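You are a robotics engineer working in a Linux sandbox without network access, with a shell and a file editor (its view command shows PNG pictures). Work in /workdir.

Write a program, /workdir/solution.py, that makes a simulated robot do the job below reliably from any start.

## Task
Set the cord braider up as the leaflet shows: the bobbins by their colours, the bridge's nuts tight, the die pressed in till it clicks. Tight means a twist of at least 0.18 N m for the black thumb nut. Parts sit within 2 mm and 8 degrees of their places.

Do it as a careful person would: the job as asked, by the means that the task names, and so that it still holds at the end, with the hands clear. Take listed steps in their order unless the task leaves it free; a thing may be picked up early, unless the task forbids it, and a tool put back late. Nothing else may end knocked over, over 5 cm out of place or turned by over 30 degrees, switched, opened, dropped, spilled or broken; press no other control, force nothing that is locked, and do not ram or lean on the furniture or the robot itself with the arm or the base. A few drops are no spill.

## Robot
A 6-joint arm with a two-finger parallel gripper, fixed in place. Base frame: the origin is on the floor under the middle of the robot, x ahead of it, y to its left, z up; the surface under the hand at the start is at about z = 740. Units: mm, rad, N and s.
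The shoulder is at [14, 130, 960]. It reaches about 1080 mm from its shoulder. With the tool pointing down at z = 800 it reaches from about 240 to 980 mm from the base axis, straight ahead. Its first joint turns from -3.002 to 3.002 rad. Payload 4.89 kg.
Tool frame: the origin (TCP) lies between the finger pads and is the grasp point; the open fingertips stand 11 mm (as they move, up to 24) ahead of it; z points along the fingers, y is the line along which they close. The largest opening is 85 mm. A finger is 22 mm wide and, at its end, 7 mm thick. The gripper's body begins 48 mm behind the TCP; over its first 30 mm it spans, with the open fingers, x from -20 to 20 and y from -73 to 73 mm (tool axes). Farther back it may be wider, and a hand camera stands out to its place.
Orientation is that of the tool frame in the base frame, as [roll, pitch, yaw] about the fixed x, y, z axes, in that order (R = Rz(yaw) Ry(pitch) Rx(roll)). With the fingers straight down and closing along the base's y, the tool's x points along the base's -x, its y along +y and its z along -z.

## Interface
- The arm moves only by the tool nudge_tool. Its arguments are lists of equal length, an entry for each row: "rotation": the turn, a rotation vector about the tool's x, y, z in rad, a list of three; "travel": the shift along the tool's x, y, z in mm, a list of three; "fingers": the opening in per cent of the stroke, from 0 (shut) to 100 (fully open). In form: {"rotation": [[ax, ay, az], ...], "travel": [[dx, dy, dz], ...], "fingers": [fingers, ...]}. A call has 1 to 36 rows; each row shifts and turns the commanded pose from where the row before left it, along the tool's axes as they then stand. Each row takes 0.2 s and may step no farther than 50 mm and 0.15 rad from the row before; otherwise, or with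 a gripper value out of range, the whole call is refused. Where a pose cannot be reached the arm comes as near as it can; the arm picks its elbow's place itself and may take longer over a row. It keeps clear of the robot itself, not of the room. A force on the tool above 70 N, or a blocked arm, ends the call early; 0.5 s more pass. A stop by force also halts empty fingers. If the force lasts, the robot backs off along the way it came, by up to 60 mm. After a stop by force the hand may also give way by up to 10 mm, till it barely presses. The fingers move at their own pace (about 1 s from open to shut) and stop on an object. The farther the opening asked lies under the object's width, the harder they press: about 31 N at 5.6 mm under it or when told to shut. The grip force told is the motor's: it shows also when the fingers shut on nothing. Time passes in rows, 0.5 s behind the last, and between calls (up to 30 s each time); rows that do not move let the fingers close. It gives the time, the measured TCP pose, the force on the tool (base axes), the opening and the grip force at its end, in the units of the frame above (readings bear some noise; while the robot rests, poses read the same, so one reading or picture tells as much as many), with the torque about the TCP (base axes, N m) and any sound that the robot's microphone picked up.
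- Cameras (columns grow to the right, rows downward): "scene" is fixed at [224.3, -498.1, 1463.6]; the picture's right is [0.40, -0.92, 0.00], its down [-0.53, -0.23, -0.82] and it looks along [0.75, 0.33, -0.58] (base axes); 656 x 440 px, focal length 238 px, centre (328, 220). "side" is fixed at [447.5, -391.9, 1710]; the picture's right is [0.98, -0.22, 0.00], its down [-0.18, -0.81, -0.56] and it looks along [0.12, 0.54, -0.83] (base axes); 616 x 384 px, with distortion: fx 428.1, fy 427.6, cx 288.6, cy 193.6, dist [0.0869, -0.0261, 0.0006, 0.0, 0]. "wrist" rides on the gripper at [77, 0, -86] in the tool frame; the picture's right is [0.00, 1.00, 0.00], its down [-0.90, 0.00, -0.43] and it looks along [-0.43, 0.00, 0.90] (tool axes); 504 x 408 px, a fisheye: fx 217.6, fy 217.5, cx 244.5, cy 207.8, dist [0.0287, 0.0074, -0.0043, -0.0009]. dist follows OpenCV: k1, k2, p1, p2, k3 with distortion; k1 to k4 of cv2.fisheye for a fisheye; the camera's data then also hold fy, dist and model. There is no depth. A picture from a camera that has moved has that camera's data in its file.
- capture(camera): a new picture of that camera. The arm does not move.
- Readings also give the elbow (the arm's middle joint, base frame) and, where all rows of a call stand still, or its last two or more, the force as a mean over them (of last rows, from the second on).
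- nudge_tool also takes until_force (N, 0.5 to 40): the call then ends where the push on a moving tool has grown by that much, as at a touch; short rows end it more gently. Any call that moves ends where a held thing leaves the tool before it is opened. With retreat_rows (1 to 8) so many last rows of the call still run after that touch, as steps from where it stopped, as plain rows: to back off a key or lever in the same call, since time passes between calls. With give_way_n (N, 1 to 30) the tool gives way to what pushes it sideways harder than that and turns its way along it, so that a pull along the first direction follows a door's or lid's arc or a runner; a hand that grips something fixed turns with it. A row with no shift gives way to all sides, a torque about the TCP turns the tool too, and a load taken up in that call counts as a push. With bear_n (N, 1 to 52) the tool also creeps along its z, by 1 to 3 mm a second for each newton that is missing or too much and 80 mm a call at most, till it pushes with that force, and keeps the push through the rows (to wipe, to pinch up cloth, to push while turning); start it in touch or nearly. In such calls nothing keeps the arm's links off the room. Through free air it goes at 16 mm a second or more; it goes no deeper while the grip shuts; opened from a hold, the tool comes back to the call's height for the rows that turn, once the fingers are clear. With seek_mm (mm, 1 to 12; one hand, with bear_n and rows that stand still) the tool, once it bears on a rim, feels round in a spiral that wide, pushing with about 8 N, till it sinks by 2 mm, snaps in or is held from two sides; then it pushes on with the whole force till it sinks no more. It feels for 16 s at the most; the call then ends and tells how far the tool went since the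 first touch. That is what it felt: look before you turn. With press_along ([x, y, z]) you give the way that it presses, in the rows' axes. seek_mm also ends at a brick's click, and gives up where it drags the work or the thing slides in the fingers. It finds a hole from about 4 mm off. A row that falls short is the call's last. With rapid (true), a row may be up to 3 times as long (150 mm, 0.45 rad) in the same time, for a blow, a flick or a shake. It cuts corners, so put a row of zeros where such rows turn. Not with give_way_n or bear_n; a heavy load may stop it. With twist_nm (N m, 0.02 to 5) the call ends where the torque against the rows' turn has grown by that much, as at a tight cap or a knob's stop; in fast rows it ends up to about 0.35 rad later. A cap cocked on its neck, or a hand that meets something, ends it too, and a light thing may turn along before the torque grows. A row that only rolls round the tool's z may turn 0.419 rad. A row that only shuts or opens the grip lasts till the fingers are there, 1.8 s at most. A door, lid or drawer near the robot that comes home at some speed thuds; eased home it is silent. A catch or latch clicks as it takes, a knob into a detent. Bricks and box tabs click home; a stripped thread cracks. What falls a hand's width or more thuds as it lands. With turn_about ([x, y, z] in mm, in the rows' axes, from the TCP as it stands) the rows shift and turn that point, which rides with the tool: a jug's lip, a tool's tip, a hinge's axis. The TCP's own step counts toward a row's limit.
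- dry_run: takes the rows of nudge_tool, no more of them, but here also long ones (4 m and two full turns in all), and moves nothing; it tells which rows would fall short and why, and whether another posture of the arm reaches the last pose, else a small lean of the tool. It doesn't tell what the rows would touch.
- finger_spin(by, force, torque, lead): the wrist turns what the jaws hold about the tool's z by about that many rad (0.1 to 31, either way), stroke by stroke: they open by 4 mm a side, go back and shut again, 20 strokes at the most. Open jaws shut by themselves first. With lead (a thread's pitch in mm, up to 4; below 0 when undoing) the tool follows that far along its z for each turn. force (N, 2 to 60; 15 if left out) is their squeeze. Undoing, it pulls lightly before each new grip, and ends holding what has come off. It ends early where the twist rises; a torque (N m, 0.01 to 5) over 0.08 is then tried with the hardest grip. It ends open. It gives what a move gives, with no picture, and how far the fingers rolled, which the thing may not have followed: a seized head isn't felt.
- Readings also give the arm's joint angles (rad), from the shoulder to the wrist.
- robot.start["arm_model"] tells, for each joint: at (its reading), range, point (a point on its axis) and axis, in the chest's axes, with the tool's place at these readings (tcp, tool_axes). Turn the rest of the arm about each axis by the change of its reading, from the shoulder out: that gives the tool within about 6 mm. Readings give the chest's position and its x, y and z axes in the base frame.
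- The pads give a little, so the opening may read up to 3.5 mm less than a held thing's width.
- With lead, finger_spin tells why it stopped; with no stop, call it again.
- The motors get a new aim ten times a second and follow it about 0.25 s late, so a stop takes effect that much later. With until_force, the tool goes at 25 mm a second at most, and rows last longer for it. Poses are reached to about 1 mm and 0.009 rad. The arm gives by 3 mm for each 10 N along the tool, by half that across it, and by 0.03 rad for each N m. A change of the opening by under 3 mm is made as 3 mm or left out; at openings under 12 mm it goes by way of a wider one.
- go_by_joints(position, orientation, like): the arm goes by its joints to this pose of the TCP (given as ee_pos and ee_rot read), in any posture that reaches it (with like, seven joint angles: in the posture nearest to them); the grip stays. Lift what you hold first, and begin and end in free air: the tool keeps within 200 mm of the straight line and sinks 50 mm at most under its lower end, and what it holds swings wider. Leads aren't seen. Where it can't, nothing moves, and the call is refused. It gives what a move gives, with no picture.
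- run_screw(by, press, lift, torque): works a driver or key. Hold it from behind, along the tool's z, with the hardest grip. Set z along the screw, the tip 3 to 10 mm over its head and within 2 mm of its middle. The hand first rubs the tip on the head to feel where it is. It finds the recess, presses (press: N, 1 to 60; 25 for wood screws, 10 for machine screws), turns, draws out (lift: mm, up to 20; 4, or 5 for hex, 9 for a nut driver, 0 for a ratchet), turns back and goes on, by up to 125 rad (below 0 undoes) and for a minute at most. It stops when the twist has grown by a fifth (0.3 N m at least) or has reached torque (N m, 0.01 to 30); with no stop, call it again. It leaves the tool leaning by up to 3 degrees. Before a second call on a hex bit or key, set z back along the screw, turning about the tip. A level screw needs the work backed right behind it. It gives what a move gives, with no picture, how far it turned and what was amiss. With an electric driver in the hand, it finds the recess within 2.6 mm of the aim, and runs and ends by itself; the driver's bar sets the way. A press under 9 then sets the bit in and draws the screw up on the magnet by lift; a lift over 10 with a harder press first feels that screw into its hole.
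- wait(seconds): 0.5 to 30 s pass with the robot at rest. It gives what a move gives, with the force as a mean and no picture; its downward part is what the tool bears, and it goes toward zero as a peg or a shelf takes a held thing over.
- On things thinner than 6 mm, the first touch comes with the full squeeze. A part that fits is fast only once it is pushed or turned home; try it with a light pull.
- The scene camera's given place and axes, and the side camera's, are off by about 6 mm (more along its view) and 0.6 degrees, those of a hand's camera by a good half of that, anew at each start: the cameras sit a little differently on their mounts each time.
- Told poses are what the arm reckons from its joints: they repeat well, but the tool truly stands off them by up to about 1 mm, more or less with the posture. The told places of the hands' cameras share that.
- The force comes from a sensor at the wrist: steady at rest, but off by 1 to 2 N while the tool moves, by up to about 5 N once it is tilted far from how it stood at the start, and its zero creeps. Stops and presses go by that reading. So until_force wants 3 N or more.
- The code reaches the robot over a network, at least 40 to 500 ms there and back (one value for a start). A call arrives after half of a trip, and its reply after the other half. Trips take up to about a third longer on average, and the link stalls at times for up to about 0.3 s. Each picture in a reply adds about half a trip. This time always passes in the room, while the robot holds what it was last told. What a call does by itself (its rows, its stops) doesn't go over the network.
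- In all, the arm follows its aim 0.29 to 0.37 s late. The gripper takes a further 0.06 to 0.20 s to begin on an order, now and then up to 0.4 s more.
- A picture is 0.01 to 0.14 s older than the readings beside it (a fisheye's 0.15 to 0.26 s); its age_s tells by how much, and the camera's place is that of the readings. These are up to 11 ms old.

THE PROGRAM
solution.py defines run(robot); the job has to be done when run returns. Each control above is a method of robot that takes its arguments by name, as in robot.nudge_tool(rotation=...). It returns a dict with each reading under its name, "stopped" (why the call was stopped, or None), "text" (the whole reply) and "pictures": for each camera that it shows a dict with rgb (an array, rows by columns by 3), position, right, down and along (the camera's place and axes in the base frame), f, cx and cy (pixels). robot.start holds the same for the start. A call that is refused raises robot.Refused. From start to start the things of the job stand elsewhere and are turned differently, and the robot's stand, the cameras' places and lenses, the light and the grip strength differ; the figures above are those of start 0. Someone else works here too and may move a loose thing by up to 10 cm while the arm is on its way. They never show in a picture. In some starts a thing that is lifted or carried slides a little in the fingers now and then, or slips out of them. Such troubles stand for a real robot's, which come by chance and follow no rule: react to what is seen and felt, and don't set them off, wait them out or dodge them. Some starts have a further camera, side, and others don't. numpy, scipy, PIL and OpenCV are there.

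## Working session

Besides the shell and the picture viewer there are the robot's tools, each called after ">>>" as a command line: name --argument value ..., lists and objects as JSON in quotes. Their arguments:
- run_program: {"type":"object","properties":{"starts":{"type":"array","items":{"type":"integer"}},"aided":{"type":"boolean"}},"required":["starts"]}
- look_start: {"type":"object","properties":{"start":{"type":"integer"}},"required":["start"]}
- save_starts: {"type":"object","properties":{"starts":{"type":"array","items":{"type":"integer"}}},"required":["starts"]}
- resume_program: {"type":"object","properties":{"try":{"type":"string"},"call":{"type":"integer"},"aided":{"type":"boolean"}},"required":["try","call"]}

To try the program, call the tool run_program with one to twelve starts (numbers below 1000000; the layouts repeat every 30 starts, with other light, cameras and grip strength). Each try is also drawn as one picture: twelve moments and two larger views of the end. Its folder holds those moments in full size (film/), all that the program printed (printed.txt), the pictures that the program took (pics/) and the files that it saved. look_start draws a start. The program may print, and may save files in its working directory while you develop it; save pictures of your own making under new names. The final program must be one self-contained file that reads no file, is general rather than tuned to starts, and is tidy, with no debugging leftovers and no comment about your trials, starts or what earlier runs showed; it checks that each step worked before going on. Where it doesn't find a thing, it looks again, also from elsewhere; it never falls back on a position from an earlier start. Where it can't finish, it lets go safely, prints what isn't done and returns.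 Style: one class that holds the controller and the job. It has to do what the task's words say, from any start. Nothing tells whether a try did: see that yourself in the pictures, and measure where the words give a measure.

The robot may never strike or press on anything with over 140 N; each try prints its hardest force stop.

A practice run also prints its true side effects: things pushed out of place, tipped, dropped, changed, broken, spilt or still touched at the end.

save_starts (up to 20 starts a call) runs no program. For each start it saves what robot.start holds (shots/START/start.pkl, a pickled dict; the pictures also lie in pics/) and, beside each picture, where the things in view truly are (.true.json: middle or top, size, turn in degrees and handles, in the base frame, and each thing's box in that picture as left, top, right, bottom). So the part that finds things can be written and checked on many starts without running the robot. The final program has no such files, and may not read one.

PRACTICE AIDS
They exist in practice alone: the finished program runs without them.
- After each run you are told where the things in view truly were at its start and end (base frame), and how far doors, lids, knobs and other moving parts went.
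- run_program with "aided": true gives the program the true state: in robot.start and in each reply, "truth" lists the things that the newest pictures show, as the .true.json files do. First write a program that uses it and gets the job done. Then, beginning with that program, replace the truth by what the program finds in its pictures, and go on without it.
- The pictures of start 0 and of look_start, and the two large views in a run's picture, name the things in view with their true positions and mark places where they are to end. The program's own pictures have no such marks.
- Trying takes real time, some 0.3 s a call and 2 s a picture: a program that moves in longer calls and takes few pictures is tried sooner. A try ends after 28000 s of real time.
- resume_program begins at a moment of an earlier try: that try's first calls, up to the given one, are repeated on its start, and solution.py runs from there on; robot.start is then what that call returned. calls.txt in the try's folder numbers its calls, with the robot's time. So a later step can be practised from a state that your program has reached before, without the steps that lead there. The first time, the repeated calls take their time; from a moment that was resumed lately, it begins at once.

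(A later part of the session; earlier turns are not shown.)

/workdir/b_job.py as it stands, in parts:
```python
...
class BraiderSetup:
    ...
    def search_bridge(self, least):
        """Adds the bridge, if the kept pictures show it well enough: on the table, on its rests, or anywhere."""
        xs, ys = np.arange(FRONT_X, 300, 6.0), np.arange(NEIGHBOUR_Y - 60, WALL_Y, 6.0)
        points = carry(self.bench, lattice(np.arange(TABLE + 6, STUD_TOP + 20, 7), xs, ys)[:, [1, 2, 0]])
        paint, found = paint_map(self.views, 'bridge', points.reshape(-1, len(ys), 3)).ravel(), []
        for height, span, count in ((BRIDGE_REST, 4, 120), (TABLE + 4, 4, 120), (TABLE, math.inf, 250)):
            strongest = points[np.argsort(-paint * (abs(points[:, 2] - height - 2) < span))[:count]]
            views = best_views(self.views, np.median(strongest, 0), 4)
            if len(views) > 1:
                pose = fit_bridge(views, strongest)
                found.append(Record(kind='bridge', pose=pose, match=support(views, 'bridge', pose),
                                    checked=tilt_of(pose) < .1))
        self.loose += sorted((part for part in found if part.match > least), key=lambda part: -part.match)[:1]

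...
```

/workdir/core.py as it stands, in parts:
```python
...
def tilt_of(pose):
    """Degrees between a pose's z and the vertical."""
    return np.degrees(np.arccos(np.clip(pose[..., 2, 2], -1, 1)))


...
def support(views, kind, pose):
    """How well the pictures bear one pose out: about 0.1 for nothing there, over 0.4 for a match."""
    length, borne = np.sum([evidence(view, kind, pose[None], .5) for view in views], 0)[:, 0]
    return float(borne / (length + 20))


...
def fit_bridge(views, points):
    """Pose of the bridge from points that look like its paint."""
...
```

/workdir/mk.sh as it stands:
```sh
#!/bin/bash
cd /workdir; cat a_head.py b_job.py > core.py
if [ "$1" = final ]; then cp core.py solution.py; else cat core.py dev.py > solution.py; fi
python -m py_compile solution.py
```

```bash
cd /workdir; python - <<'E'
s=open('b_job.py').read()
s=s.replace('''                pose = fit_bridge(views, strongest)
                found.append(Record(kind='bridge', pose=pose, match=support(views, 'bridge', pose),
                                    checked=tilt_of(pose) < .1))
''','''                pose = fit_bridge(views, strongest)
                match = support(views, 'bridge', pose)
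                found.append(Record(kind='bridge', pose=pose, match=match, checked=tilt_of(pose) < .1 and match > .68))
''')
open('b_job.py','w').write(s)
E
./mk.sh; awk 'length>120{print FILENAME": "FNR": "length}' a_head.py b_job.py; python -m pyflakes core.py 2>&1 | head; sed -n 1,385p a_head.py
```

```text
a_head.py: 746: 125
a_head.py: 774: 124
a_head.py: 775: 122
a_head.py: 776: 123
b_job.py: 180: 123
b_job.py: 308: 122
b_job.py: 334: 122
b_job.py: 557: 124
b_job.py: 820: 121
python3.13: No module named pyflakes
"""Sets the cord braider up as its leaflet shows: bobbins, bridge, thumb nuts, die.

Lengths are in mm and poses are 4 x 4 matrices in the robot's base frame. The bench frame has its
origin on the floor under the braider's middle, x toward the leaflet and y to the left.
"""
import contextlib
import functools
import itertools
import math
from types import SimpleNamespace as Record

import cv2
import numpy as np
from scipy.optimize import least_squares
from scipy.spatial.transform import Rotation

X, Y, Z = np.eye(3)
DOWN = np.diag([-1.0, 1.0, -1.0])

# The braider and its bench.
TABLE, BASE_TOP, DISC, CARRIER_TOP, SPINDLE_TOP = 740.0, 776.0, 780.0, 792.0, 852.0
SHOULDER, BRIDGE_TOP, STUD_TOP, POST_Y, SPINDLE_RING = 890.0, 898.0, 912.0, 120.0, 74.0
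WALL_Y, NEIGHBOUR_Y, FRONT_X, BRIDGE_REST = 374.0, -350.0, -430.0, 762.0
LEAFLET_LEAN = math.radians(62)
COLOURS = ('scarlet', 'ivory', 'navy', 'lemon')
RESTING_TILTS = dict({colour: (0, 90) for colour in COLOURS}, nut=(0, 40, 90), die=(0, 50, 90))

# Hue as (log red/green, log green/blue) against the grey table, and how far it may stray.
HUES = dict(scarlet=(1.35, -.05, .55, .25), ivory=(.055, .095, .06, .06), navy=(-.08, -.48, .2, .25),
            lemon=(.14, 1.3, .2, .55), bridge=(1.05, .48, .35, .25), wood=(.18, .32, .1, .13),
            green=(-.22, .06, .12, .1), nut=(0, 0, .12, .14), die=(.03, .04, .06, .08),
            paper=(.04, .07, .06, .07))


# ---------------------------------------------------------------- geometry

def turn(vector):
    """Rotation matrices of rotation vectors."""
    vector = np.asarray(vector, float)
    return Rotation.from_rotvec(vector.reshape(-1, 3)).as_matrix().reshape(vector.shape + (3,))


def frame(position=(0, 0, 0), axes=np.eye(3)):
    """Poses from positions and rotation matrices; both may be stacks."""
    position, axes = np.asarray(position, float), np.asarray(axes, float)
    pose = np.zeros(np.broadcast_shapes(position.shape[:-1], axes.shape[:-2]) + (4, 4))
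    pose[..., :3, :3], pose[..., :3, 3], pose[..., 3, 3] = axes, position, 1
    return pose


def shifted(pose, by):
    return frame(pose[..., :3, 3] + by, pose[..., :3, :3])


def carry(pose, points):
    """Points given in a pose's frame, in the outer frame."""
    return np.asarray(points, float) @ np.swapaxes(pose[..., :3, :3], -1, -2) + (
        pose[:3, 3] if pose.ndim == 2 else pose[..., None, :3, 3])


def unit(vector):
    return vector / (np.linalg.norm(vector, axis=-1, keepdims=True) + 1e-9)


def lean_of(axis):
    """The rotation vector that leans the vertical over to the given axis."""
    return unit(np.cross(Z, axis) + 1e-7 * X) * np.arccos(np.clip(axis[..., 2:], -1, 1))


def tilt_of(pose):
    """Degrees between a pose's z and the vertical."""
    return np.degrees(np.arccos(np.clip(pose[..., 2, 2], -1, 1)))


def lattice(*ranges):
    """All combinations of the given values, one in each row."""
    return np.stack(np.meshgrid(*ranges, indexing='ij'), -1).reshape(-1, len(ranges)).astype(float)


def apart(a, b):
    return float(np.linalg.norm(a[:3, 3] - b[:3, 3]))


# ---------------------------------------------------------------- shapes
# An edge sample holds: point, tangent times length, the normals of its two faces, outward direction.

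def circle(radius, z, face, count, hole=False, x=0.0):
    angle = np.arange(count) * 2 * math.pi / count
    radial = np.c_[np.cos(angle), np.sin(angle), 0 * angle]
    flat = np.tile(face * Z, (count, 1))
    step = np.cross(Z, radial) * 2 * math.pi * radius / count
    sides = (flat, -radial) if hole else (radial, radial + flat)
    return np.stack([radial * radius + [x, 0, z], step, flat, *sides], 1)


def box_edges(size, spacing):
    half, rows = np.array(size) / 2, []
    for along, a, b in ((X, Y, Z), (Y, Z, X), (Z, X, Y)):
        length = 2 * half @ along
        count = math.ceil(length / spacing) + 2 if length > 10 else 0
        for i, j, k in itertools.product(range(count), (-1, 1), (-1, 1)):
            point = along * length * ((i + .5) / count - .5) + (j * a + k * b) * half
            rows.append([point, along * length / count, j * a, k * b, j * a + k * b])
    return np.array(rows)


def turned_shape(steps, bore, rim):
    """A turned part of cylinders (radius, low end, high end), the one it is held by first."""
    low, high = min(s[1] for s in steps), max(s[2] for s in steps)
    edges = [circle(rim, high, 1, 24), circle(rim, steps[0][1], -1, 24),
             circle(bore, high, 1, 10, True), circle(bore, low, -1, 10, True)]
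    edges += [circle(r, a, -1, 14) for r, a, _ in steps[1:]]
    walls = [(r, a + (b - a) * (i + .5) / n, (b - a) / n, side) for r, a, b in steps
             for n in [2 + int((b - a) / 8)] for i in range(n) for side in (-1, 1)]
    return Record(edges=np.concatenate(edges), walls=np.array(walls), steps=steps, radius=rim,
                  bore=bore, low=low, high=high)


def flat_shape(size, spacing, holes=()):
    edges = [box_edges(size, spacing)]
    edges += [circle(r, face * size[2] / 2, face, 12, True, x) for x, r in holes for face in (1, -1)]
    return Record(edges=np.concatenate(edges), walls=None, size=size, low=-size[2] / 2, high=size[2] / 2)


BOBBIN = turned_shape([(14, -28, 28)], 4.5, 15)
SHAPES = dict(
    {colour: BOBBIN for colour in COLOURS},
    nut=turned_shape([(13, -2, 7), (7, -7, -2)], 3.5, 13),
    die=turned_shape([(11, -3, 9), (6, -9, -3)], 2.5, 11),
    bridge=flat_shape((264, 24, 8), 12, [(-POST_Y, 3.8), (0, 6), (POST_Y, 3.8)]),
    bobbin_board=flat_shape((255, 116, 8), 20),
    bridge_board=flat_shape((280, 100, 8), 20),
    leaflet=flat_shape((300, 420, .5), 20),
    plan=flat_shape((69, 84, .1), 8, [(0, 32)]))
PAINT = dict(bobbin_board='wood', bridge_board='wood', leaflet='paper', plan='green')


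def reach_down(kind, poses):
    """How far a part's lowest point lies under its middle."""
    shape, up = SHAPES[kind], poses[..., 2, 2]
    if shape.walls is None:
        return abs(poses[..., 2, :3]) @ shape.size / 2
    side = np.sqrt(np.maximum(1 - up ** 2, 0))
    steps = [(shape.radius, *shape.steps[0][1:])] + shape.steps[1:]
    return np.max([r * side - z * up for r, *ends in steps for z in ends], 0)


def fingertip(opening):
    """How far the fingertips stand ahead of the TCP."""
    return 24 - 13.5 * (max(opening - 15, 0) / 70) ** 2


def hand_boxes(opening):
    """The gripper as boxes (lowest corner, highest corner) in the tool frame."""
    tip, pad = fingertip(opening), opening / 2
    links = 66 + 8 * (opening / 85) ** 3
    half = np.array([[(-11, pad, tip - 38), (11, pad + 7, tip)],
                     [(-11, pad + 7, tip - 38), (11, pad + 13, tip - 6)],
                     [(-14, pad, tip - 60), (14, pad + 31, tip - 38)],
                     [(-20, 0, -105), (20, links, tip - 58)]])
    return np.concatenate([half, np.sort(half * [1, -1, 1], 1)])


# ---------------------------------------------------------------- pictures

def lens(view, rays):
    """Pixels of rays given in the camera's axes."""
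    x, y, z = np.moveaxis(rays, -1, 0)
    r = np.sqrt(x * x + y * y) + 1e-6
    k = view.dist
    if view.fisheye:
        t = np.arctan2(r, z)
        t2 = np.minimum(t * t, 2.5)
        gain = t * (1 + t2 * (k[0] + t2 * (k[1] + t2 * (k[2] + t2 * k[3])))) / r
    else:
        z = np.maximum(z, .2 * r)
        t2 = np.minimum((r / z) ** 2, 1.2)
        gain = (1 + t2 * (k[0] + t2 * k[1])) / z
    return np.stack([view.cx + view.f * gain * x, view.cy + view.fy * gain * y], -1).astype(np.float32)


def project(view, points):
    return lens(view, (points - view.pose[:3, 3]) @ view.pose[:3, :3])


def sample(image, pixels):
    """The image's values at pixels of shape (rows, columns, 2); zero outside it."""
    return cv2.remap(image, pixels, None, cv2.INTER_LINEAR)


def make_view(picture):
    pose = frame(picture['position'], np.c_[picture['right'], picture['down'], picture['along']])
    rgb = np.asarray(picture['rgb'], np.float32)
    return Record(rgb=rgb, told=pose, pose=pose, f=picture['f'], fy=picture.get('fy', picture['f']),
                  cx=picture['cx'], cy=picture['cy'], fisheye=picture.get('model') == 'fisheye',
                  dist=[float(k) for k in picture.get('dist', [0] * 4)],
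                  clear=np.ones(rgb.shape[:2], np.float32), layers={})


def mask_hand(view, tool, opening):
    """Marks what lies outside the fisheye's circle or behind the gripper."""
    lit = cv2.morphologyEx((view.rgb.max(2) > 12).astype(np.uint8), cv2.MORPH_OPEN, np.ones((3, 3)))
    clear = np.zeros_like(lit)
    cv2.fillConvexPoly(clear, cv2.convexHull(cv2.findNonZero(lit)), 1)
    clear = cv2.erode(clear, np.ones((13, 13)), borderValue=0)
    for low, high in hand_boxes(opening):
        corners = lattice(*np.linspace(low - .7, high + .7, 4).T)
        outline = cv2.convexHull(project(view, carry(tool, corners)).round().astype(np.int32))
        cv2.fillConvexPoly(clear, outline, 0)
    view.clear = clear.astype(np.float32)


def shaded(view, spheres, point=None):
    """A view without what the spheres (x, y, z, r) cover; with a point, only those in front of it count."""
    eye, clear = view.pose[:3, 3], view.clear.copy()
    ranges = np.linalg.norm(spheres[:, :3] - eye, axis=1)
    front = ranges < (np.inf if point is None else np.linalg.norm(point - eye))
    for pixel, radius in zip(project(view, spheres[front, :3]), spheres[front, 3] * view.f / ranges[front]):
        cv2.circle(clear, (int(pixel[0] * 4), int(pixel[1] * 4)), int(radius * 4.4 + 4), 0, -1, shift=2)
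    balance(view)
    return Record(**dict(vars(view), clear=clear))


def balance(view):
    """The picture in units of the table's grey, and its brightness against the surroundings."""
    if 'grey' not in view.layers:
        logs = np.log(view.rgb[(view.clear > 0) & (view.rgb.min(2) > 45)][::7] + 4)
        hues = logs - logs.mean(1, keepdims=True)
        cast = np.median(hues, 0) if getattr(view, 'cast', None) is None else view.cast
        for width in (.08, .04, .03):
            plain = np.abs(hues - cast).max(1) < width
            cast = np.median(hues[plain], 0) if plain.any() else cast
        level = np.median(logs[plain].mean(1)) if plain.any() else logs.mean()
        grey = ((view.rgb + 4) / np.exp(cast + level)).astype(np.float32)
        light = np.where(view.clear > 0, grey[..., :2].mean(2), 1)
        around = cv2.medianBlur(np.clip(light[::2, ::2] * 100, 1, 255).astype(np.uint8), 41)
        view.layers['grey'] = grey
        view.layers['light'] = np.log(light * 100 / cv2.resize(around, light.shape[::-1]))
    return view.layers['grey'], view.layers['light']


def likeness(view, paint):
    """For each pixel, from 0 to 1, how much it looks like the given paint."""
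    if view.layers.get('paint') != paint:
        grey, light = balance(view)
        logs = np.log(cv2.GaussianBlur(grey, (0, 0), .8))
        rg, gb, rg_width, gb_width = HUES[paint]
        off = (((logs[..., 0] - logs[..., 1] - rg) / rg_width) ** 2
               + ((logs[..., 1] - logs[..., 2] - gb) / gb_width) ** 2)
        like = 1 / (1 + off ** 2)
        if paint == 'nut':
            like *= np.clip((-light - .2) / .3, 0, 1)
        if paint == 'die':
            like *= np.clip((light + .02) / .2, 0, 1)
        view.layers.update(paint=paint, like=like.astype(np.float32))
    return view.layers['like']


def blurred(view, paint, pixels):
    """The balanced picture and its likeness to a paint, smoothed for edges so many pixels wide."""
    if view.layers.get('blur') != (paint, pixels):
        stack = np.dstack([balance(view)[0], likeness(view, paint)])
        view.layers.update(blur=(paint, pixels), stack=cv2.GaussianBlur(stack, (0, 0), .55 * pixels))
    return view.layers['stack']


def outline(shape, eye):
    """Edge points seen from eyes (in the shape's frame): sight lines, normals, lengths, silhouette flags."""
    edges = np.broadcast_to(shape.edges, (len(eye),) + shape.edges.shape)
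    if shape.walls is not None:
        radius, z, length, side = shape.walls.T
        spread = np.arccos(np.minimum(radius / (np.hypot(eye[:, :1], eye[:, 1:2]) + 1e-6), 1))
        angle = np.arctan2(eye[:, 1:2], eye[:, :1]) + side * spread
        radial = np.stack([np.cos(angle), np.sin(angle), 0 * angle], -1)
        toward = np.broadcast_to(eye[:, None], radial.shape)
        walls = [radial * radius[:, None] + np.outer(z, Z), 0 * radial + np.outer(length, Z),
                 toward, -toward, radial]
        edges = np.concatenate([edges, np.stack(walls, 2)], 1)
    point, step, face_a, face_b, outward = np.moveaxis(edges.astype(np.float32), 2, 0)
    sight = unit(point - eye[:, None].astype(np.float32))
    a, b = np.einsum('nki,nki->nk', sight, face_a) < 0, np.einsum('nki,nki->nk', sight, face_b) < 0
    seen = a | b
    if shape.walls is not None:
        under = shape.steps[0][1] - point[..., 2]
        hit = point[..., :2] + sight[..., :2] * (under / np.minimum(sight[..., 2], -1e-3))[..., None]
        seen &= ~((under > .1) & (np.hypot(hit[..., 0], hit[..., 1]) < shape.radius))
    normal = np.cross(step, sight)
    length = np.linalg.norm(normal, axis=-1)
    normal *= (np.sign(np.einsum('nki,nki->nk', normal, outward)) / (length + 1e-6))[..., None]
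    hole = np.einsum('nki,nki->nk', face_a, face_b) > .9
    return sight, normal, length * seen, (a != b) | hole


def evidence(view, kind, poses, width):
    """For each pose, the outline's length in view and how much of it the picture bears out."""
    axes = poses[:, :3, :3]
    eye = np.einsum('nji,nj->ni', axes, view.pose[:3, 3] - poses[:, :3, 3])
    sight, normal, length, silhouette = outline(SHAPES[kind], eye)
    pixels = max(1, round(width * view.f / np.linalg.norm(eye[0])))
    stack = blurred(view, PAINT.get(kind, kind), pixels)
    to_camera = (np.swapaxes(axes, 1, 2) @ view.pose[:3, :3]).astype(np.float32)
    sight, normal = sight @ to_camera, normal @ to_camera * (pixels / view.f)
    inner, outer = lens(view, sight - normal), lens(view, sight + normal)
    length = length * sample(view.clear, inner) * sample(view.clear, outer)
    inner, outer = sample(stack, inner), sample(stack, outer)
    contrast = np.linalg.norm(inner[..., :3] - outer[..., :3], axis=-1)
    edge = contrast / (contrast + .2)
    paint = np.where(silhouette, inner[..., 3] - outer[..., 3], (inner[..., 3] + outer[..., 3] - 2) / 4)
    return length.sum(1), (length * (edge + .5 * paint)).sum(1)


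def merit(views, kind, poses, width):
    total = 0
    for view in views:
        length, borne = evidence(view, kind, poses, width)
        total = total + borne - .58 * length
    return total


def support(views, kind, pose):
    """How well the pictures bear one pose out: about 0.1 for nothing there, over 0.4 for a match."""
    length, borne = np.sum([evidence(view, kind, pose[None], .5) for view in views], 0)[:, 0]
    return float(borne / (length + 20))


def freedom(shifts=(), turns=()):
    """The ways in which a fit may move a pose; each vector's length is the first spread."""
    return np.array([np.r_[s, 0, 0, 0] for s in shifts] + [np.r_[0, 0, 0, t] for t in turns], float)


def refine(views, kind, pose, ways, widths=(3, 1.5, .5)):
    """Moves a pose along the given ways till its outline fits the pictures; gives it with its merit."""
    random = np.random.default_rng(0)
    mean, spread = np.zeros(len(ways)), np.eye(len(ways))

    def poses_at(amounts):
        twist = amounts @ ways
        return frame(pose[:3, 3] + twist[:, :3], turn(twist[:, 3:]) @ pose[:3, :3])

    for width in widths:
        for _ in range(4):
            amounts = random.multivariate_normal(mean, spread, 20 * len(ways))
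            amounts[0] = mean
            best = amounts[np.argsort(-merit(views, kind, poses_at(amounts), width))[:3 * len(ways)]]
            spread = .35 * spread + .65 * (best - mean).T @ (best - mean) / len(best)
            mean = best.mean(0)
    poses = poses_at(mean[None])
    return poses[0], float(merit(views, kind, poses, widths[-1])[0])


def paint_map(views, paint, points, blur=1.0):
    """The mean likeness to a paint at points (rows, columns, 3) over the views that show them well."""
    total, count = 0, .3
    for view in views:
        pixels, rays = project(view, points), points - view.pose[:3, 3]
        weight = sample(view.clear, pixels) * np.minimum(-unit(rays)[..., 2] / .8, 1) ** 4
        total = total + weight * sample(cv2.GaussianBlur(likeness(view, paint), (0, 0), blur), pixels)
        count = count + weight
    return (total / count).astype(np.float32)


def blobs(views, kind, points):
    """How much a turned part's paint stands out from its surroundings at points 4 mm apart."""
    paint, size = paint_map(views, kind, points), 2.2 if kind in COLOURS else 1.3
    return cv2.GaussianBlur(paint, (0, 0), size) - .8 * cv2.GaussianBlur(paint, (0, 0), 3 * size)


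def find_rectangle(image, pitch, size, hole=0.0):
    """Score, place (mm from the map's first cell) and turn of a rectangle in a map of rows along x."""
    cells = np.arange(-int(math.hypot(*size) / 2 / pitch) - 8, int(math.hypot(*size) / 2 / pitch) + 9) * pitch
    x, y = np.meshgrid(cells, cells, indexing='ij')
    best = (-1.0, None, None)
    for angle in np.radians(np.arange(0, 180, 4)):
        beyond = np.maximum(abs(x * math.cos(angle) + y * math.sin(angle)) - size[0] / 2,
                            abs(y * math.cos(angle) - x * math.sin(angle)) - size[1] / 2)
        inside = (beyond < 0) & (np.hypot(x, y) >= hole)
        outside = (beyond > 8) & (beyond < 30) | (np.hypot(x, y) < hole - 10)
        scores = cv2.filter2D(image, -1, (inside / inside.sum() - outside / outside.sum()).astype(np.float32),
                              borderType=cv2.BORDER_CONSTANT)
        cell = np.unravel_index(scores.argmax(), scores.shape)
        if scores[cell] > best[0]:
            best = float(scores[cell]), np.array(cell) * pitch, angle
    return best
```

```bash
cd /workdir; sed -n 385,462p a_head.py; echo ...; sed -n 505,790p a_head.py
```

```text
def best_views(views, point, count):
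    """The nearest views that show a point and its surroundings."""
    around = point + lattice((-12, 12), (-12, 12), (0,))[None]
    ranks = []
    for view in views:
        ray = point - view.pose[:3, 3]
        shown = sample(view.clear, project(view, around)).mean()
        ranks.append(np.linalg.norm(ray) * (2 + unit(ray)[2]) / max(shown, .01) if shown > .4 else np.inf)
    return [views[i] for i in np.argsort(ranks)[:count] if ranks[i] < np.inf]


def axis_choices(kind):
    """Leans that cover all ways in which a turned part can lie."""
    leans = [np.zeros(3)]
    for tilt in np.radians(np.arange(22.5, 91 if kind in COLOURS else 181, 22.5)):
        count = max(1, round(14 * math.sin(tilt)))
        leans += [tilt * turn(Z * 2 * math.pi * i / count) @ X for i in range(count)]
    return turn(leans)


def faces_met(shape, eye, rays):
    """Which face of a turned part each ray meets, as weights: each step's end and wall, then the bore."""
    nearest = np.full(rays.shape[:2], np.inf)
    weights = np.zeros(rays.shape[:2] + (4 * len(shape.steps) + 1,), np.float32)
    square, half = (rays[..., :2] ** 2).sum(-1) + 1e-9, rays[..., :2] @ eye[:2]
    for index, (radius, *ends) in enumerate(shape.steps):
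        low, high = np.sort((np.reshape(ends, (2, 1, 1)) - eye[2]) / (rays[..., 2] + 1e-9), 0)
        root = np.sqrt(np.maximum(half ** 2 - square * (eye[:2] @ eye[:2] - radius ** 2), 0))
        enter = np.maximum(low, (-half - root) / square)
        hit = (enter < np.minimum(high, (root - half) / square)) & (enter < nearest)
        x, y, _ = (eye + rays[hit] * enter[hit, None]).T
        wall, bore = enter[hit] > low[hit], np.hypot(x, y) < shape.bore
        nearest[hit], weights[hit] = enter[hit], 0
        weights[hit, 4 * index:4 * index + 4] = np.c_[~wall & ~bore, wall, wall * x / radius, wall * y / radius]
        weights[hit, -1] = bore
    return weights, np.isfinite(nearest)


def shading_misfit(view, kind, pose):
    """How much of the light and shade within a turned part's outline its faces leave unexplained."""
    eye, steps = view.pose[:3, 3], np.arange(-20, 20.1, .5)
    facing = frame(pose[:3, 3], turn(lean_of(unit(eye - pose[:3, 3]))))
    points = carry(facing, lattice(steps, steps, [0])).reshape(len(steps), -1, 3)
    pixels, blur = project(view, points), 1.9 * apart(view.pose, pose) / view.f
    weights, hit = faces_met(SHAPES[kind], carry(np.linalg.inv(pose), eye), (points - eye) @ pose[:3, :3])
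    inside = cv2.GaussianBlur(hit * sample(view.clear, pixels), (0, 0), blur) > .98
    if not inside.any():
        return 0.0
    light = sample(view.rgb, pixels).mean(-1)[inside]
    terms = np.c_[cv2.GaussianBlur(weights, (0, 0), blur)[inside], np.argwhere(inside) / len(steps) - .5]
    return float(((light - terms @ np.linalg.lstsq(terms, light, rcond=.01)[0]) ** 2).sum() / (light.mean() + 4) ** 2)


def fit_part(views, kind, near, tries):
    """Pose of a turned part whose middle lies within about 10 mm of a point, from so many first guesses."""
    size = 5.0 if kind in COLOURS else 3.0
    for _ in range(2):
        poses = frame(near + size * lattice((-1, 0, 1), (-1, 0, 1), (-1, 0, 1)), axis_choices(kind)[:, None])
        poses[..., 2, 3] = np.maximum(poses[..., 2, 3], TABLE + reach_down(kind, poses))
        merits = np.array([merit(views, kind, row, .8 * size) for row in poses])
        seeds = poses[np.arange(len(poses)), merits.argmax(1)]
        ranked = seeds[np.argsort(-merits.max(1))]
        near = ranked[:8, :3, 3].mean(0)
    upright, score = refine(views, kind, seeds[0], freedom(.6 * size * np.eye(3)))
    fits, tried = [(upright, score + .02 * sum(evidence(view, kind, upright[None], .5)[0][0] for view in views))], []
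    for seed in ranked:
        if len(tried) < tries and all(seed[:3, 2] @ axis < .8 for axis in tried):
            tried.append(seed[:3, 2])
            fits.append(refine(views, kind, seed, freedom(.5 * size * np.eye(3), .17 * seed[:3, :2].T)))
    poses = np.array([pose for pose, _ in fits])
    sunk = np.maximum(TABLE + reach_down(kind, poses) - poses[:, 2, 3], 0)
    best = np.argmax([score - 30 * max(depth - 3, 0) - sum(shading_misfit(view, kind, pose) for view in views
                                                           if kind not in COLOURS)
                      for (pose, score), depth in zip(fits, sunk)])
    return shifted(poses[best], Z * sunk[best])


...
    return points[good], places[good], normals[good]


def disc_marks():
    """The rim of the braider's disc and the crests of its two wavy tracks."""
    angles = np.radians(np.arange(0, 360, 2.0))
    crests = angles[abs(np.cos(4 * angles)) > .8]

    def points(ahead):
        a, c = angles + ahead, crests + ahead
        radius = np.r_[105 + 0 * a, SPINDLE_RING + 20 * np.cos(4 * c), SPINDLE_RING - 20 * np.cos(4 * c)]
        return radius[:, None] * np.c_[np.cos(np.r_[a, c, c]), np.sin(np.r_[a, c, c]), 0 * radius]

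    here = points(0)
    return here, unit(points(1e-3) - here), unit(here), np.arange(len(here)) >= len(angles)


def pad_marks():
    """Three edges of each rubber pad of the open gripper, in the tool frame."""
    lines = [((-11, 42.8, -22), (-11, 42.8, 5), Y), ((-8, 42.8, 10.6), (8, 42.8, 10.6), -Z),
             ((11, 44.35, -22), (11, 44.35, 6), -Y)]
    rows = np.array([[point * side, unit(np.subtract(b, a)) * side, darker * side]
                     for a, b, darker in lines for side in ([1, 1, 1], [1, -1, 1])
                     for point in np.linspace(a, b, 10)])
    return rows[:, 0], rows[:, 1], rows[:, 2], np.zeros(len(rows), bool)


def lock_disc(view, disc, reach, degrees):
    """Score and pose of the disc's pattern near a guessed pose."""
    pitch = 1.5
    outer, inner = int((115 + reach) / pitch), int(112 / pitch)
    cells = np.arange(-outer, outer + 1) * pitch
    pixels = project(view, carry(disc, lattice(cells, cells, [0]))).reshape(len(cells), -1, 2)
    image = cv2.remap(np.log(view.rgb.mean(2) + 10), pixels, None, cv2.INTER_LINEAR,
                      borderMode=cv2.BORDER_REPLICATE)
    image = np.clip(cv2.GaussianBlur(image, (0, 0), 3) - image, -.15, .3)
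    cells = np.arange(-inner, inner + 1) * pitch
    radius, angle = np.hypot(cells[:, None], cells), np.arctan2(cells, cells[:, None])
    best = (-1.0, disc)
    for yaw in np.radians(np.arange(-degrees, degrees + .1, 2)):
        track = abs(abs(radius - SPINDLE_RING) - 20 * abs(np.cos(4 * (angle - yaw)))) < 2
        pattern = cv2.GaussianBlur((.6 * track + .3 * (radius > 105)).astype(np.float32), (0, 0), .8)
        scores = cv2.matchTemplate(image, pattern - cv2.GaussianBlur(pattern, (0, 0), 3), cv2.TM_CCOEFF_NORMED)
        cell = np.unravel_index(scores.argmax(), scores.shape)
        if scores[cell] > best[0]:
            best = float(scores[cell]), disc @ frame(np.r_[np.array(cell) - outer + inner, 0] * pitch, turn(Z * yaw))
    return best


def calibrate(views, disc):
    """Fits the disc's pose and the wrist camera's true seat; also gives the misfit in pixels."""
    marks, pads = disc_marks(), pad_marks()
    locks = [(view, *lock_disc(view, disc, 18, 2)) for view in views]
    locks = [lock for lock in locks if lock[1] > .55 * max(lock[1] for lock in locks)]
    used = [view for view, _, _ in locks]
    traces = [trace(view, view.rgb[..., 0], marks, pose, 2.5) for view, _, pose in locks]
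    hand = np.median([view.rgb[..., 1] for view in views], 0).astype(np.float32)
    pad_traces = []

    def unpack(x):
        mount = frame(x[4:7], turn(x[7:] / 200))
        for view in views:
            view.pose = view.told @ mount
        return disc @ frame(x[:3], turn(Z * x[3] / 100)), mount

    def misfit(x):
        pose = unpack(x)[0]
        sets = [(v, pose, t) for v, t in zip(used, traces)] + [(views[0], views[0].tool, t) for t in pad_traces]
        errors = [((project(view, carry(p, points)) - places) * normals).sum(1)
                  for view, p, (points, places, normals) in sets]
        return np.concatenate(errors + [x[4:] * .05, [pose[2, 3] - DISC]])

    def slopes(x):
        return np.stack([misfit(x + .1 * e) - misfit(x - .1 * e) for e in np.eye(10)], 1) / .2

    x = np.zeros(10)
    for reach in (2.5, 1.5, 1.25, 1.25):
        fit = least_squares(misfit, x, slopes, loss='soft_l1', f_scale=.25)
        x = fit.x
        pose, mount = unpack(x)
        traces = [trace(view, view.rgb[..., 0], marks, pose, reach) for view in used]
        pad_traces = [trace(views[0], hand, pads, views[0].tool, 2 * reach)] * 3
    return pose, mount, float(np.median(abs(fit.fun))) if len(used) >= 4 else math.inf


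# ---------------------------------------------------------------- arm and obstacles

def block(pose, low, high, is_round=False):
    low, high = np.array(low, float), np.array(high, float)
    return Record(pose=pose @ frame((low + high) / 2), half=(high - low) / 2, is_round=is_round)


def rod(pose, radius, low, high, x=0.0, y=0.0):
    return block(pose, (x - radius, y - radius, low), (x + radius, y + radius, high), True)


def solids_of(kind, pose):
    shape = SHAPES[kind]
    if shape.walls is None:
        return [block(pose, -np.array(shape.size) / 2, np.array(shape.size) / 2)]
    return [rod(pose, shape.radius, shape.low, shape.high)]


def solids_of_parts(parts):
    return [solid for part in parts for solid in solids_of(part.kind, part.pose)]


def other_than(parts, *some):
    return [part for part in parts if not any(part is one for one in some)]


def gaps(centres, radii, solids, horizon=25.0):
    """For spheres of shape (poses, count), each pose's least gap to the solids, up to a horizon."""
    least = np.full(len(centres), horizon)
    low, high = centres.min(0) - radii[:, None], centres.max(0) + radii[:, None]
    for solid in solids:
        middle, extent = solid.pose[:3, 3], abs(solid.pose[:3, :3]) @ solid.half + horizon
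        near = ((low < middle + extent) & (high > middle - extent)).all(1)
        if near.any():
            x, y, z = np.moveaxis(abs((centres[:, near] - middle) @ solid.pose[:3, :3]), -1, 0)
            if solid.is_round:
                out = np.stack([np.hypot(x, y) - solid.half[0], z - solid.half[2]])
            else:
                out = np.stack([x, y, z]) - solid.half[:, None, None]
            gap = np.sqrt((np.maximum(out, 0) ** 2).sum(0)) + np.minimum(out.max(0), 0) - radii[near]
            least = np.minimum(least, gap.min(1))
    return least


def distances(points, solids):
    """How far each point is from the nearest solid, up to 80 mm."""
    return gaps(points[:, None], np.zeros(1), solids, 80.0) if len(points) else np.zeros(0)


def box_spheres(low, high, radius, margin):
    """Spheres (x, y, z, r) that fill a box, with its corners."""
    low, high = np.array(low, float), np.array(high, float)
    radius = min(radius, (high - low).min() / 2)
    counts = np.ceil((high - low - 2 * radius) / (1.6 * radius)).astype(int) + 1
    inner = lattice(*(np.linspace(a + radius, b - radius, n) for a, b, n in zip(low, high, counts)))
    corners = lattice(*zip(low, high))
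    return np.r_[np.c_[inner, np.full(len(inner), radius + margin)], np.c_[corners, np.full(8, margin)]]


def spheres_of(solids):
    """Spheres (x, y, z, r) that fill the solids."""
    sets = [(solid.pose, box_spheres(-solid.half, solid.half, 15, 0)[:-8]) for solid in solids]
    return np.concatenate([np.c_[carry(pose, spheres[:, :3]), spheres[:, 3]] for pose, spheres in sets])


@functools.lru_cache
def hand_spheres(opening):
    """The gripper and its camera as spheres in the tool frame, each with its safety margin."""
    tip, pad = fingertip(opening), opening / 2
    inner, outer = np.array([0, pad + 7.7, tip - 44.5]), np.array([0, pad + 25.7, tip - 51])
    swing = math.asin(37 / 57.5) - math.asin((pad - 5.5) / 57.5) - .12
    pivot = np.array([0, 30.6, -84])
    knuckle = pivot + 31.7 * np.array([0, math.cos(swing), math.sin(swing)])
    links = [((0, 13.2, -78), inner, 20), (inner, outer, 14), (outer, knuckle, 14), (knuckle, pivot, 14)]
    half = np.concatenate(
        [box_spheres(*box, 3.5, .5) for box in hand_boxes(opening)[:2]]
        + [np.c_[np.linspace(a, b, 7) + x * X, np.full(7, 9.0)] for a, b, width in links
           for x in np.linspace(6 - width, width - 6, width // 5)])
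    return np.concatenate([half, half * (1, -1, 1, 1), box_spheres((-20, -30, -85), (20, 30, -50), 14, 1),
                           box_spheres((-58, -18, -124), (-30, 18, -87), 14, 3),
                           box_spheres((30, -15, -120), (96, 15, -84), 15, 3),
                           [(0, 0, z, 45) for z in (-115, -135, -160, -185, -210, -235)], [(0, 0, -268, 50)]])


@functools.lru_cache
def arm_spheres():
    """Wrist and forearm as spheres: how far each lies along the four ways of a posture, and its radius."""
    rows = [(134, k, 0, 0, 45) for k in (-112, -80, -50, -20, 12)] + [(k, 0, 0, 0, 45) for k in (100, 75)]
    rows += [(134 + 20 * math.cos(a), 35, 20 * math.sin(a), 0, 25) for a in np.radians(np.arange(0, 360, 45))]
    return np.array(rows + [(7.5, 0, 0, k, 63) for k in range(-8, 390, 25)])


def posture(tools, shoulder):
    """For tool poses: base and roll joint angles, spare reach, the forearm's end and the ways from it."""
    ahead = tools[:, :3, 2]
    wrist = tools[:, :3, 3] - 242 * ahead - shoulder
    swing = np.arctan2(wrist[:, 1], wrist[:, 0]) - np.arcsin(134 / np.maximum(np.hypot(*wrist.T[:2]), 135))
    side = np.c_[-np.sin(swing), np.cos(swing), 0 * swing]
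    offset = unit(np.cross(side, ahead))
    roll = np.arctan2((np.cross(offset, tools[:, :3, 0]) * ahead).sum(1), (offset * tools[:, :3, 0]).sum(1))
    end = wrist + 100 * offset - 134 * side
    span = np.linalg.norm(end, axis=1, keepdims=True)
    along = (425 ** 2 - 392 ** 2 + span ** 2) / (2 * span)
    elbow = unit(end) * along + np.cross(unit(end), side) * np.sqrt(np.maximum(425 ** 2 - along ** 2, 0))
    spare = np.minimum(814 - span[:, 0], (end * np.cross(side, Z)).sum(1) - 170)
    ways = np.stack([side, offset, np.cross(side, offset), unit(elbow - end)], 1)
    return Record(swing=swing, roll=roll, spare=spare, end=end + shoulder, ways=ways)


def between(start, goal, shoulder, via=()):
    """Tool poses, a row apart, from one pose by some points to another, rolling as the wrist allows."""
    ends = np.array([start, goal])
    leans = lean_of(-ends[:, :3, 2])
    level = turn(-leans) @ ends[:, :3, :3] @ DOWN
    yaws, arm = np.arctan2(level[:, 1, 0], level[:, 0, 0]), posture(ends, shoulder)
    wanted = (arm.swing[1] - arm.swing[0]) - (arm.roll[1] - arm.roll[0])
    yaw = wanted + (yaws[1] - yaws[0] - wanted + math.pi) % (2 * math.pi) - math.pi
    lean = leans[1] - leans[0]
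    points = np.array([start[:3, 3], *via, goal[:3, 3]])
    lengths = np.r_[0, np.cumsum(np.linalg.norm(np.diff(points, axis=0), axis=1) + 1e-6)]
    count = math.ceil(max(lengths[-1] / 40, (np.linalg.norm(lean) + abs(yaw)) / .14))
    share = np.arange(1, count + 1)[:, None] / count
    return frame(np.hstack([np.interp(share * lengths[-1], lengths, column) for column in points.T]),
                 turn(leans[0] + share * lean) @ turn(Z * (yaws[0] + share * yaw)) @ DOWN)


def backed(tools, distance):
    return shifted(tools, -distance * tools[..., :3, 2])


def kinship(tools, other):
    """For each tool pose, from 0 to 1, how nearly it grasps as another does."""
    off = ((tools - other)[:, :3] ** 2).sum(1)
    return np.exp(-off[:, 3] / 15 ** 2 - off[:, 2] / .2 ** 2 - (1 - (tools[:, :3, 1] @ other[:3, 1]) ** 2) / .3 ** 2)


# Each family of grips holds: tool poses in the part's frame, their costs, the tilt in degrees at
# which each sets the part down, whether it can seat the part, and the width between the fingers.

def side_grips(kind, step):
    """Grips across a turned part's axis: at a height on it, with the fingertips a depth beyond and set aside.

    Shallow grips only fetch a far bobbin; grips with the pads' corners only turn an upturned part over.
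    """
    shape, bobbin = SHAPES[kind], kind in COLOURS
    middle = sum(shape.steps[0][1:]) / 2
    if bobbin:
        holds = [(14, 12, 0, 0), (14, 5, 0, 1), (0, 12, 0, 1.5), (0, 5, 0, 2.5), (22, 6, 0, 3), (8, 2, 0, 5),
                 (20, 0, 0, 8), (14, -7, 0, 10)]
    else:
        holds = [(middle, 6, 0, 0)] * (kind == 'nut') + [(middle, 4, 0, 1), (middle, 2.5, 0, 2), (middle, 1, 0, 4)]
        holds += [(middle - 1, depth, aside, 9 - depth) for depth in (3.5, 2) for aside in (-7, 7)]
    spins, pitches, which = lattice(np.arange(0, 360, 2 * step), np.arange(-180, 180, step), range(len(holds))).T
    heights, depths, asides, costs = np.array(holds)[which.astype(int)].T
    axes = turn(np.outer(np.radians(spins), Z)) @ turn(np.outer(np.radians(pitches), Y)) @ DOWN
    ends = np.where(bobbin & (abs(pitches) > 90), -1, 1)
    grips = frame(np.outer(ends * heights, Z), axes) @ frame(np.c_[asides, 0 * asides, depths - fingertip(2 * shape.radius)])
    pitches, tilts = np.where(ends < 0, 180 - abs(pitches), abs(pitches)), np.full(len(grips), 180.0)
    for tilt in RESTING_TILTS[kind][::-1]:
        lean, rest = np.radians(abs(pitches - tilt)), frame(axes=turn(Y * math.radians(tilt)))
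        corner = reach_down(kind, rest) + heights * rest[2, 2] - depths * np.cos(lean) - 11 * np.sin(lean)
        tilts[(lean < math.radians(66 if bobbin else 53)) & (corner > 1.2)] = tilt
    tilts[(asides != 0) & (pitches < 148)] = 90
    costs = costs + np.where(tilts > 0, 10 + tilts / 5, 0) + (pitches / 35) ** 2
    costs[(depths <= 0) & ((pitches < 20) | (pitches > 45)) | (asides != 0) & (pitches < 115)] = math.inf
    return Record(grips=grips, costs=costs, tilts=np.minimum(tilts, 90), width=2 * shape.radius,
                  seats=(tilts == 0) & (depths > 0 if bobbin else pitches < 1))


def end_grips():
    """Grips on a lying bobbin's two ends."""
    width = BOBBIN.high - BOBBIN.low
    spins, rolls, depths = lattice((0, math.pi), np.radians(np.arange(-180, 180, 5)), (9, 5, 1, -3)).T
    axes = turn(np.outer(rolls, Z)) @ turn(X * math.pi / 2) @ turn(np.outer(spins, Z))
    return Record(grips=frame((depths - fingertip(width))[:, None] * axes[:, :, 2], axes), costs=(9 - depths) / 3,
                  tilts=np.full(len(axes), 90), width=width, seats=np.zeros(len(axes), bool))


def bridge_grips(purpose):
    """Grips on the bridge: to 'seat' it, to 'turn' it over, or to 'raise' one that stands on edge.

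    The best seating grip is at the middle and leans so that the camera sees one end. A turning grip
    leans far out over an end. A bridge on edge is taken by its faces and set down aslant, to fall flat.
    """
    width, rolls, depths = (8, (90, -90), (2, -1, -4, -6)) if purpose == 'raise' else (24, (0, 180), (7.5, 6, 4.5, 3, 2, 0))
    pitches, asides = ((65, 60, 55), (96, 84)) if purpose == 'turn' else (np.arange(-45, 46, 2.5), np.arange(-96, 97, 12))
    rolls, spins, pitches, depths, asides = lattice(np.radians(rolls), (0, math.pi), np.radians(pitches), depths, asides).T
    along = turn(np.outer(rolls, X)) @ turn(np.outer(spins, Z))
    axes = along @ turn(np.outer(pitches, Y)) @ DOWN
    grips = frame(asides[:, None] * along[:, :, 0] + (depths - fingertip(width))[:, None] * axes[:, :, 2], axes)
    costs = 5 * abs(pitches - .3) + (depths.max() - depths) / 1.5 + abs(asides) / 8 + 4 * (asides != 0)
    return Record(grips=grips, width=width, costs=costs, tilts=np.full(len(axes), 48 * (purpose == 'raise')),
                  seats=(asides == 0) & (purpose == 'seat'))
```

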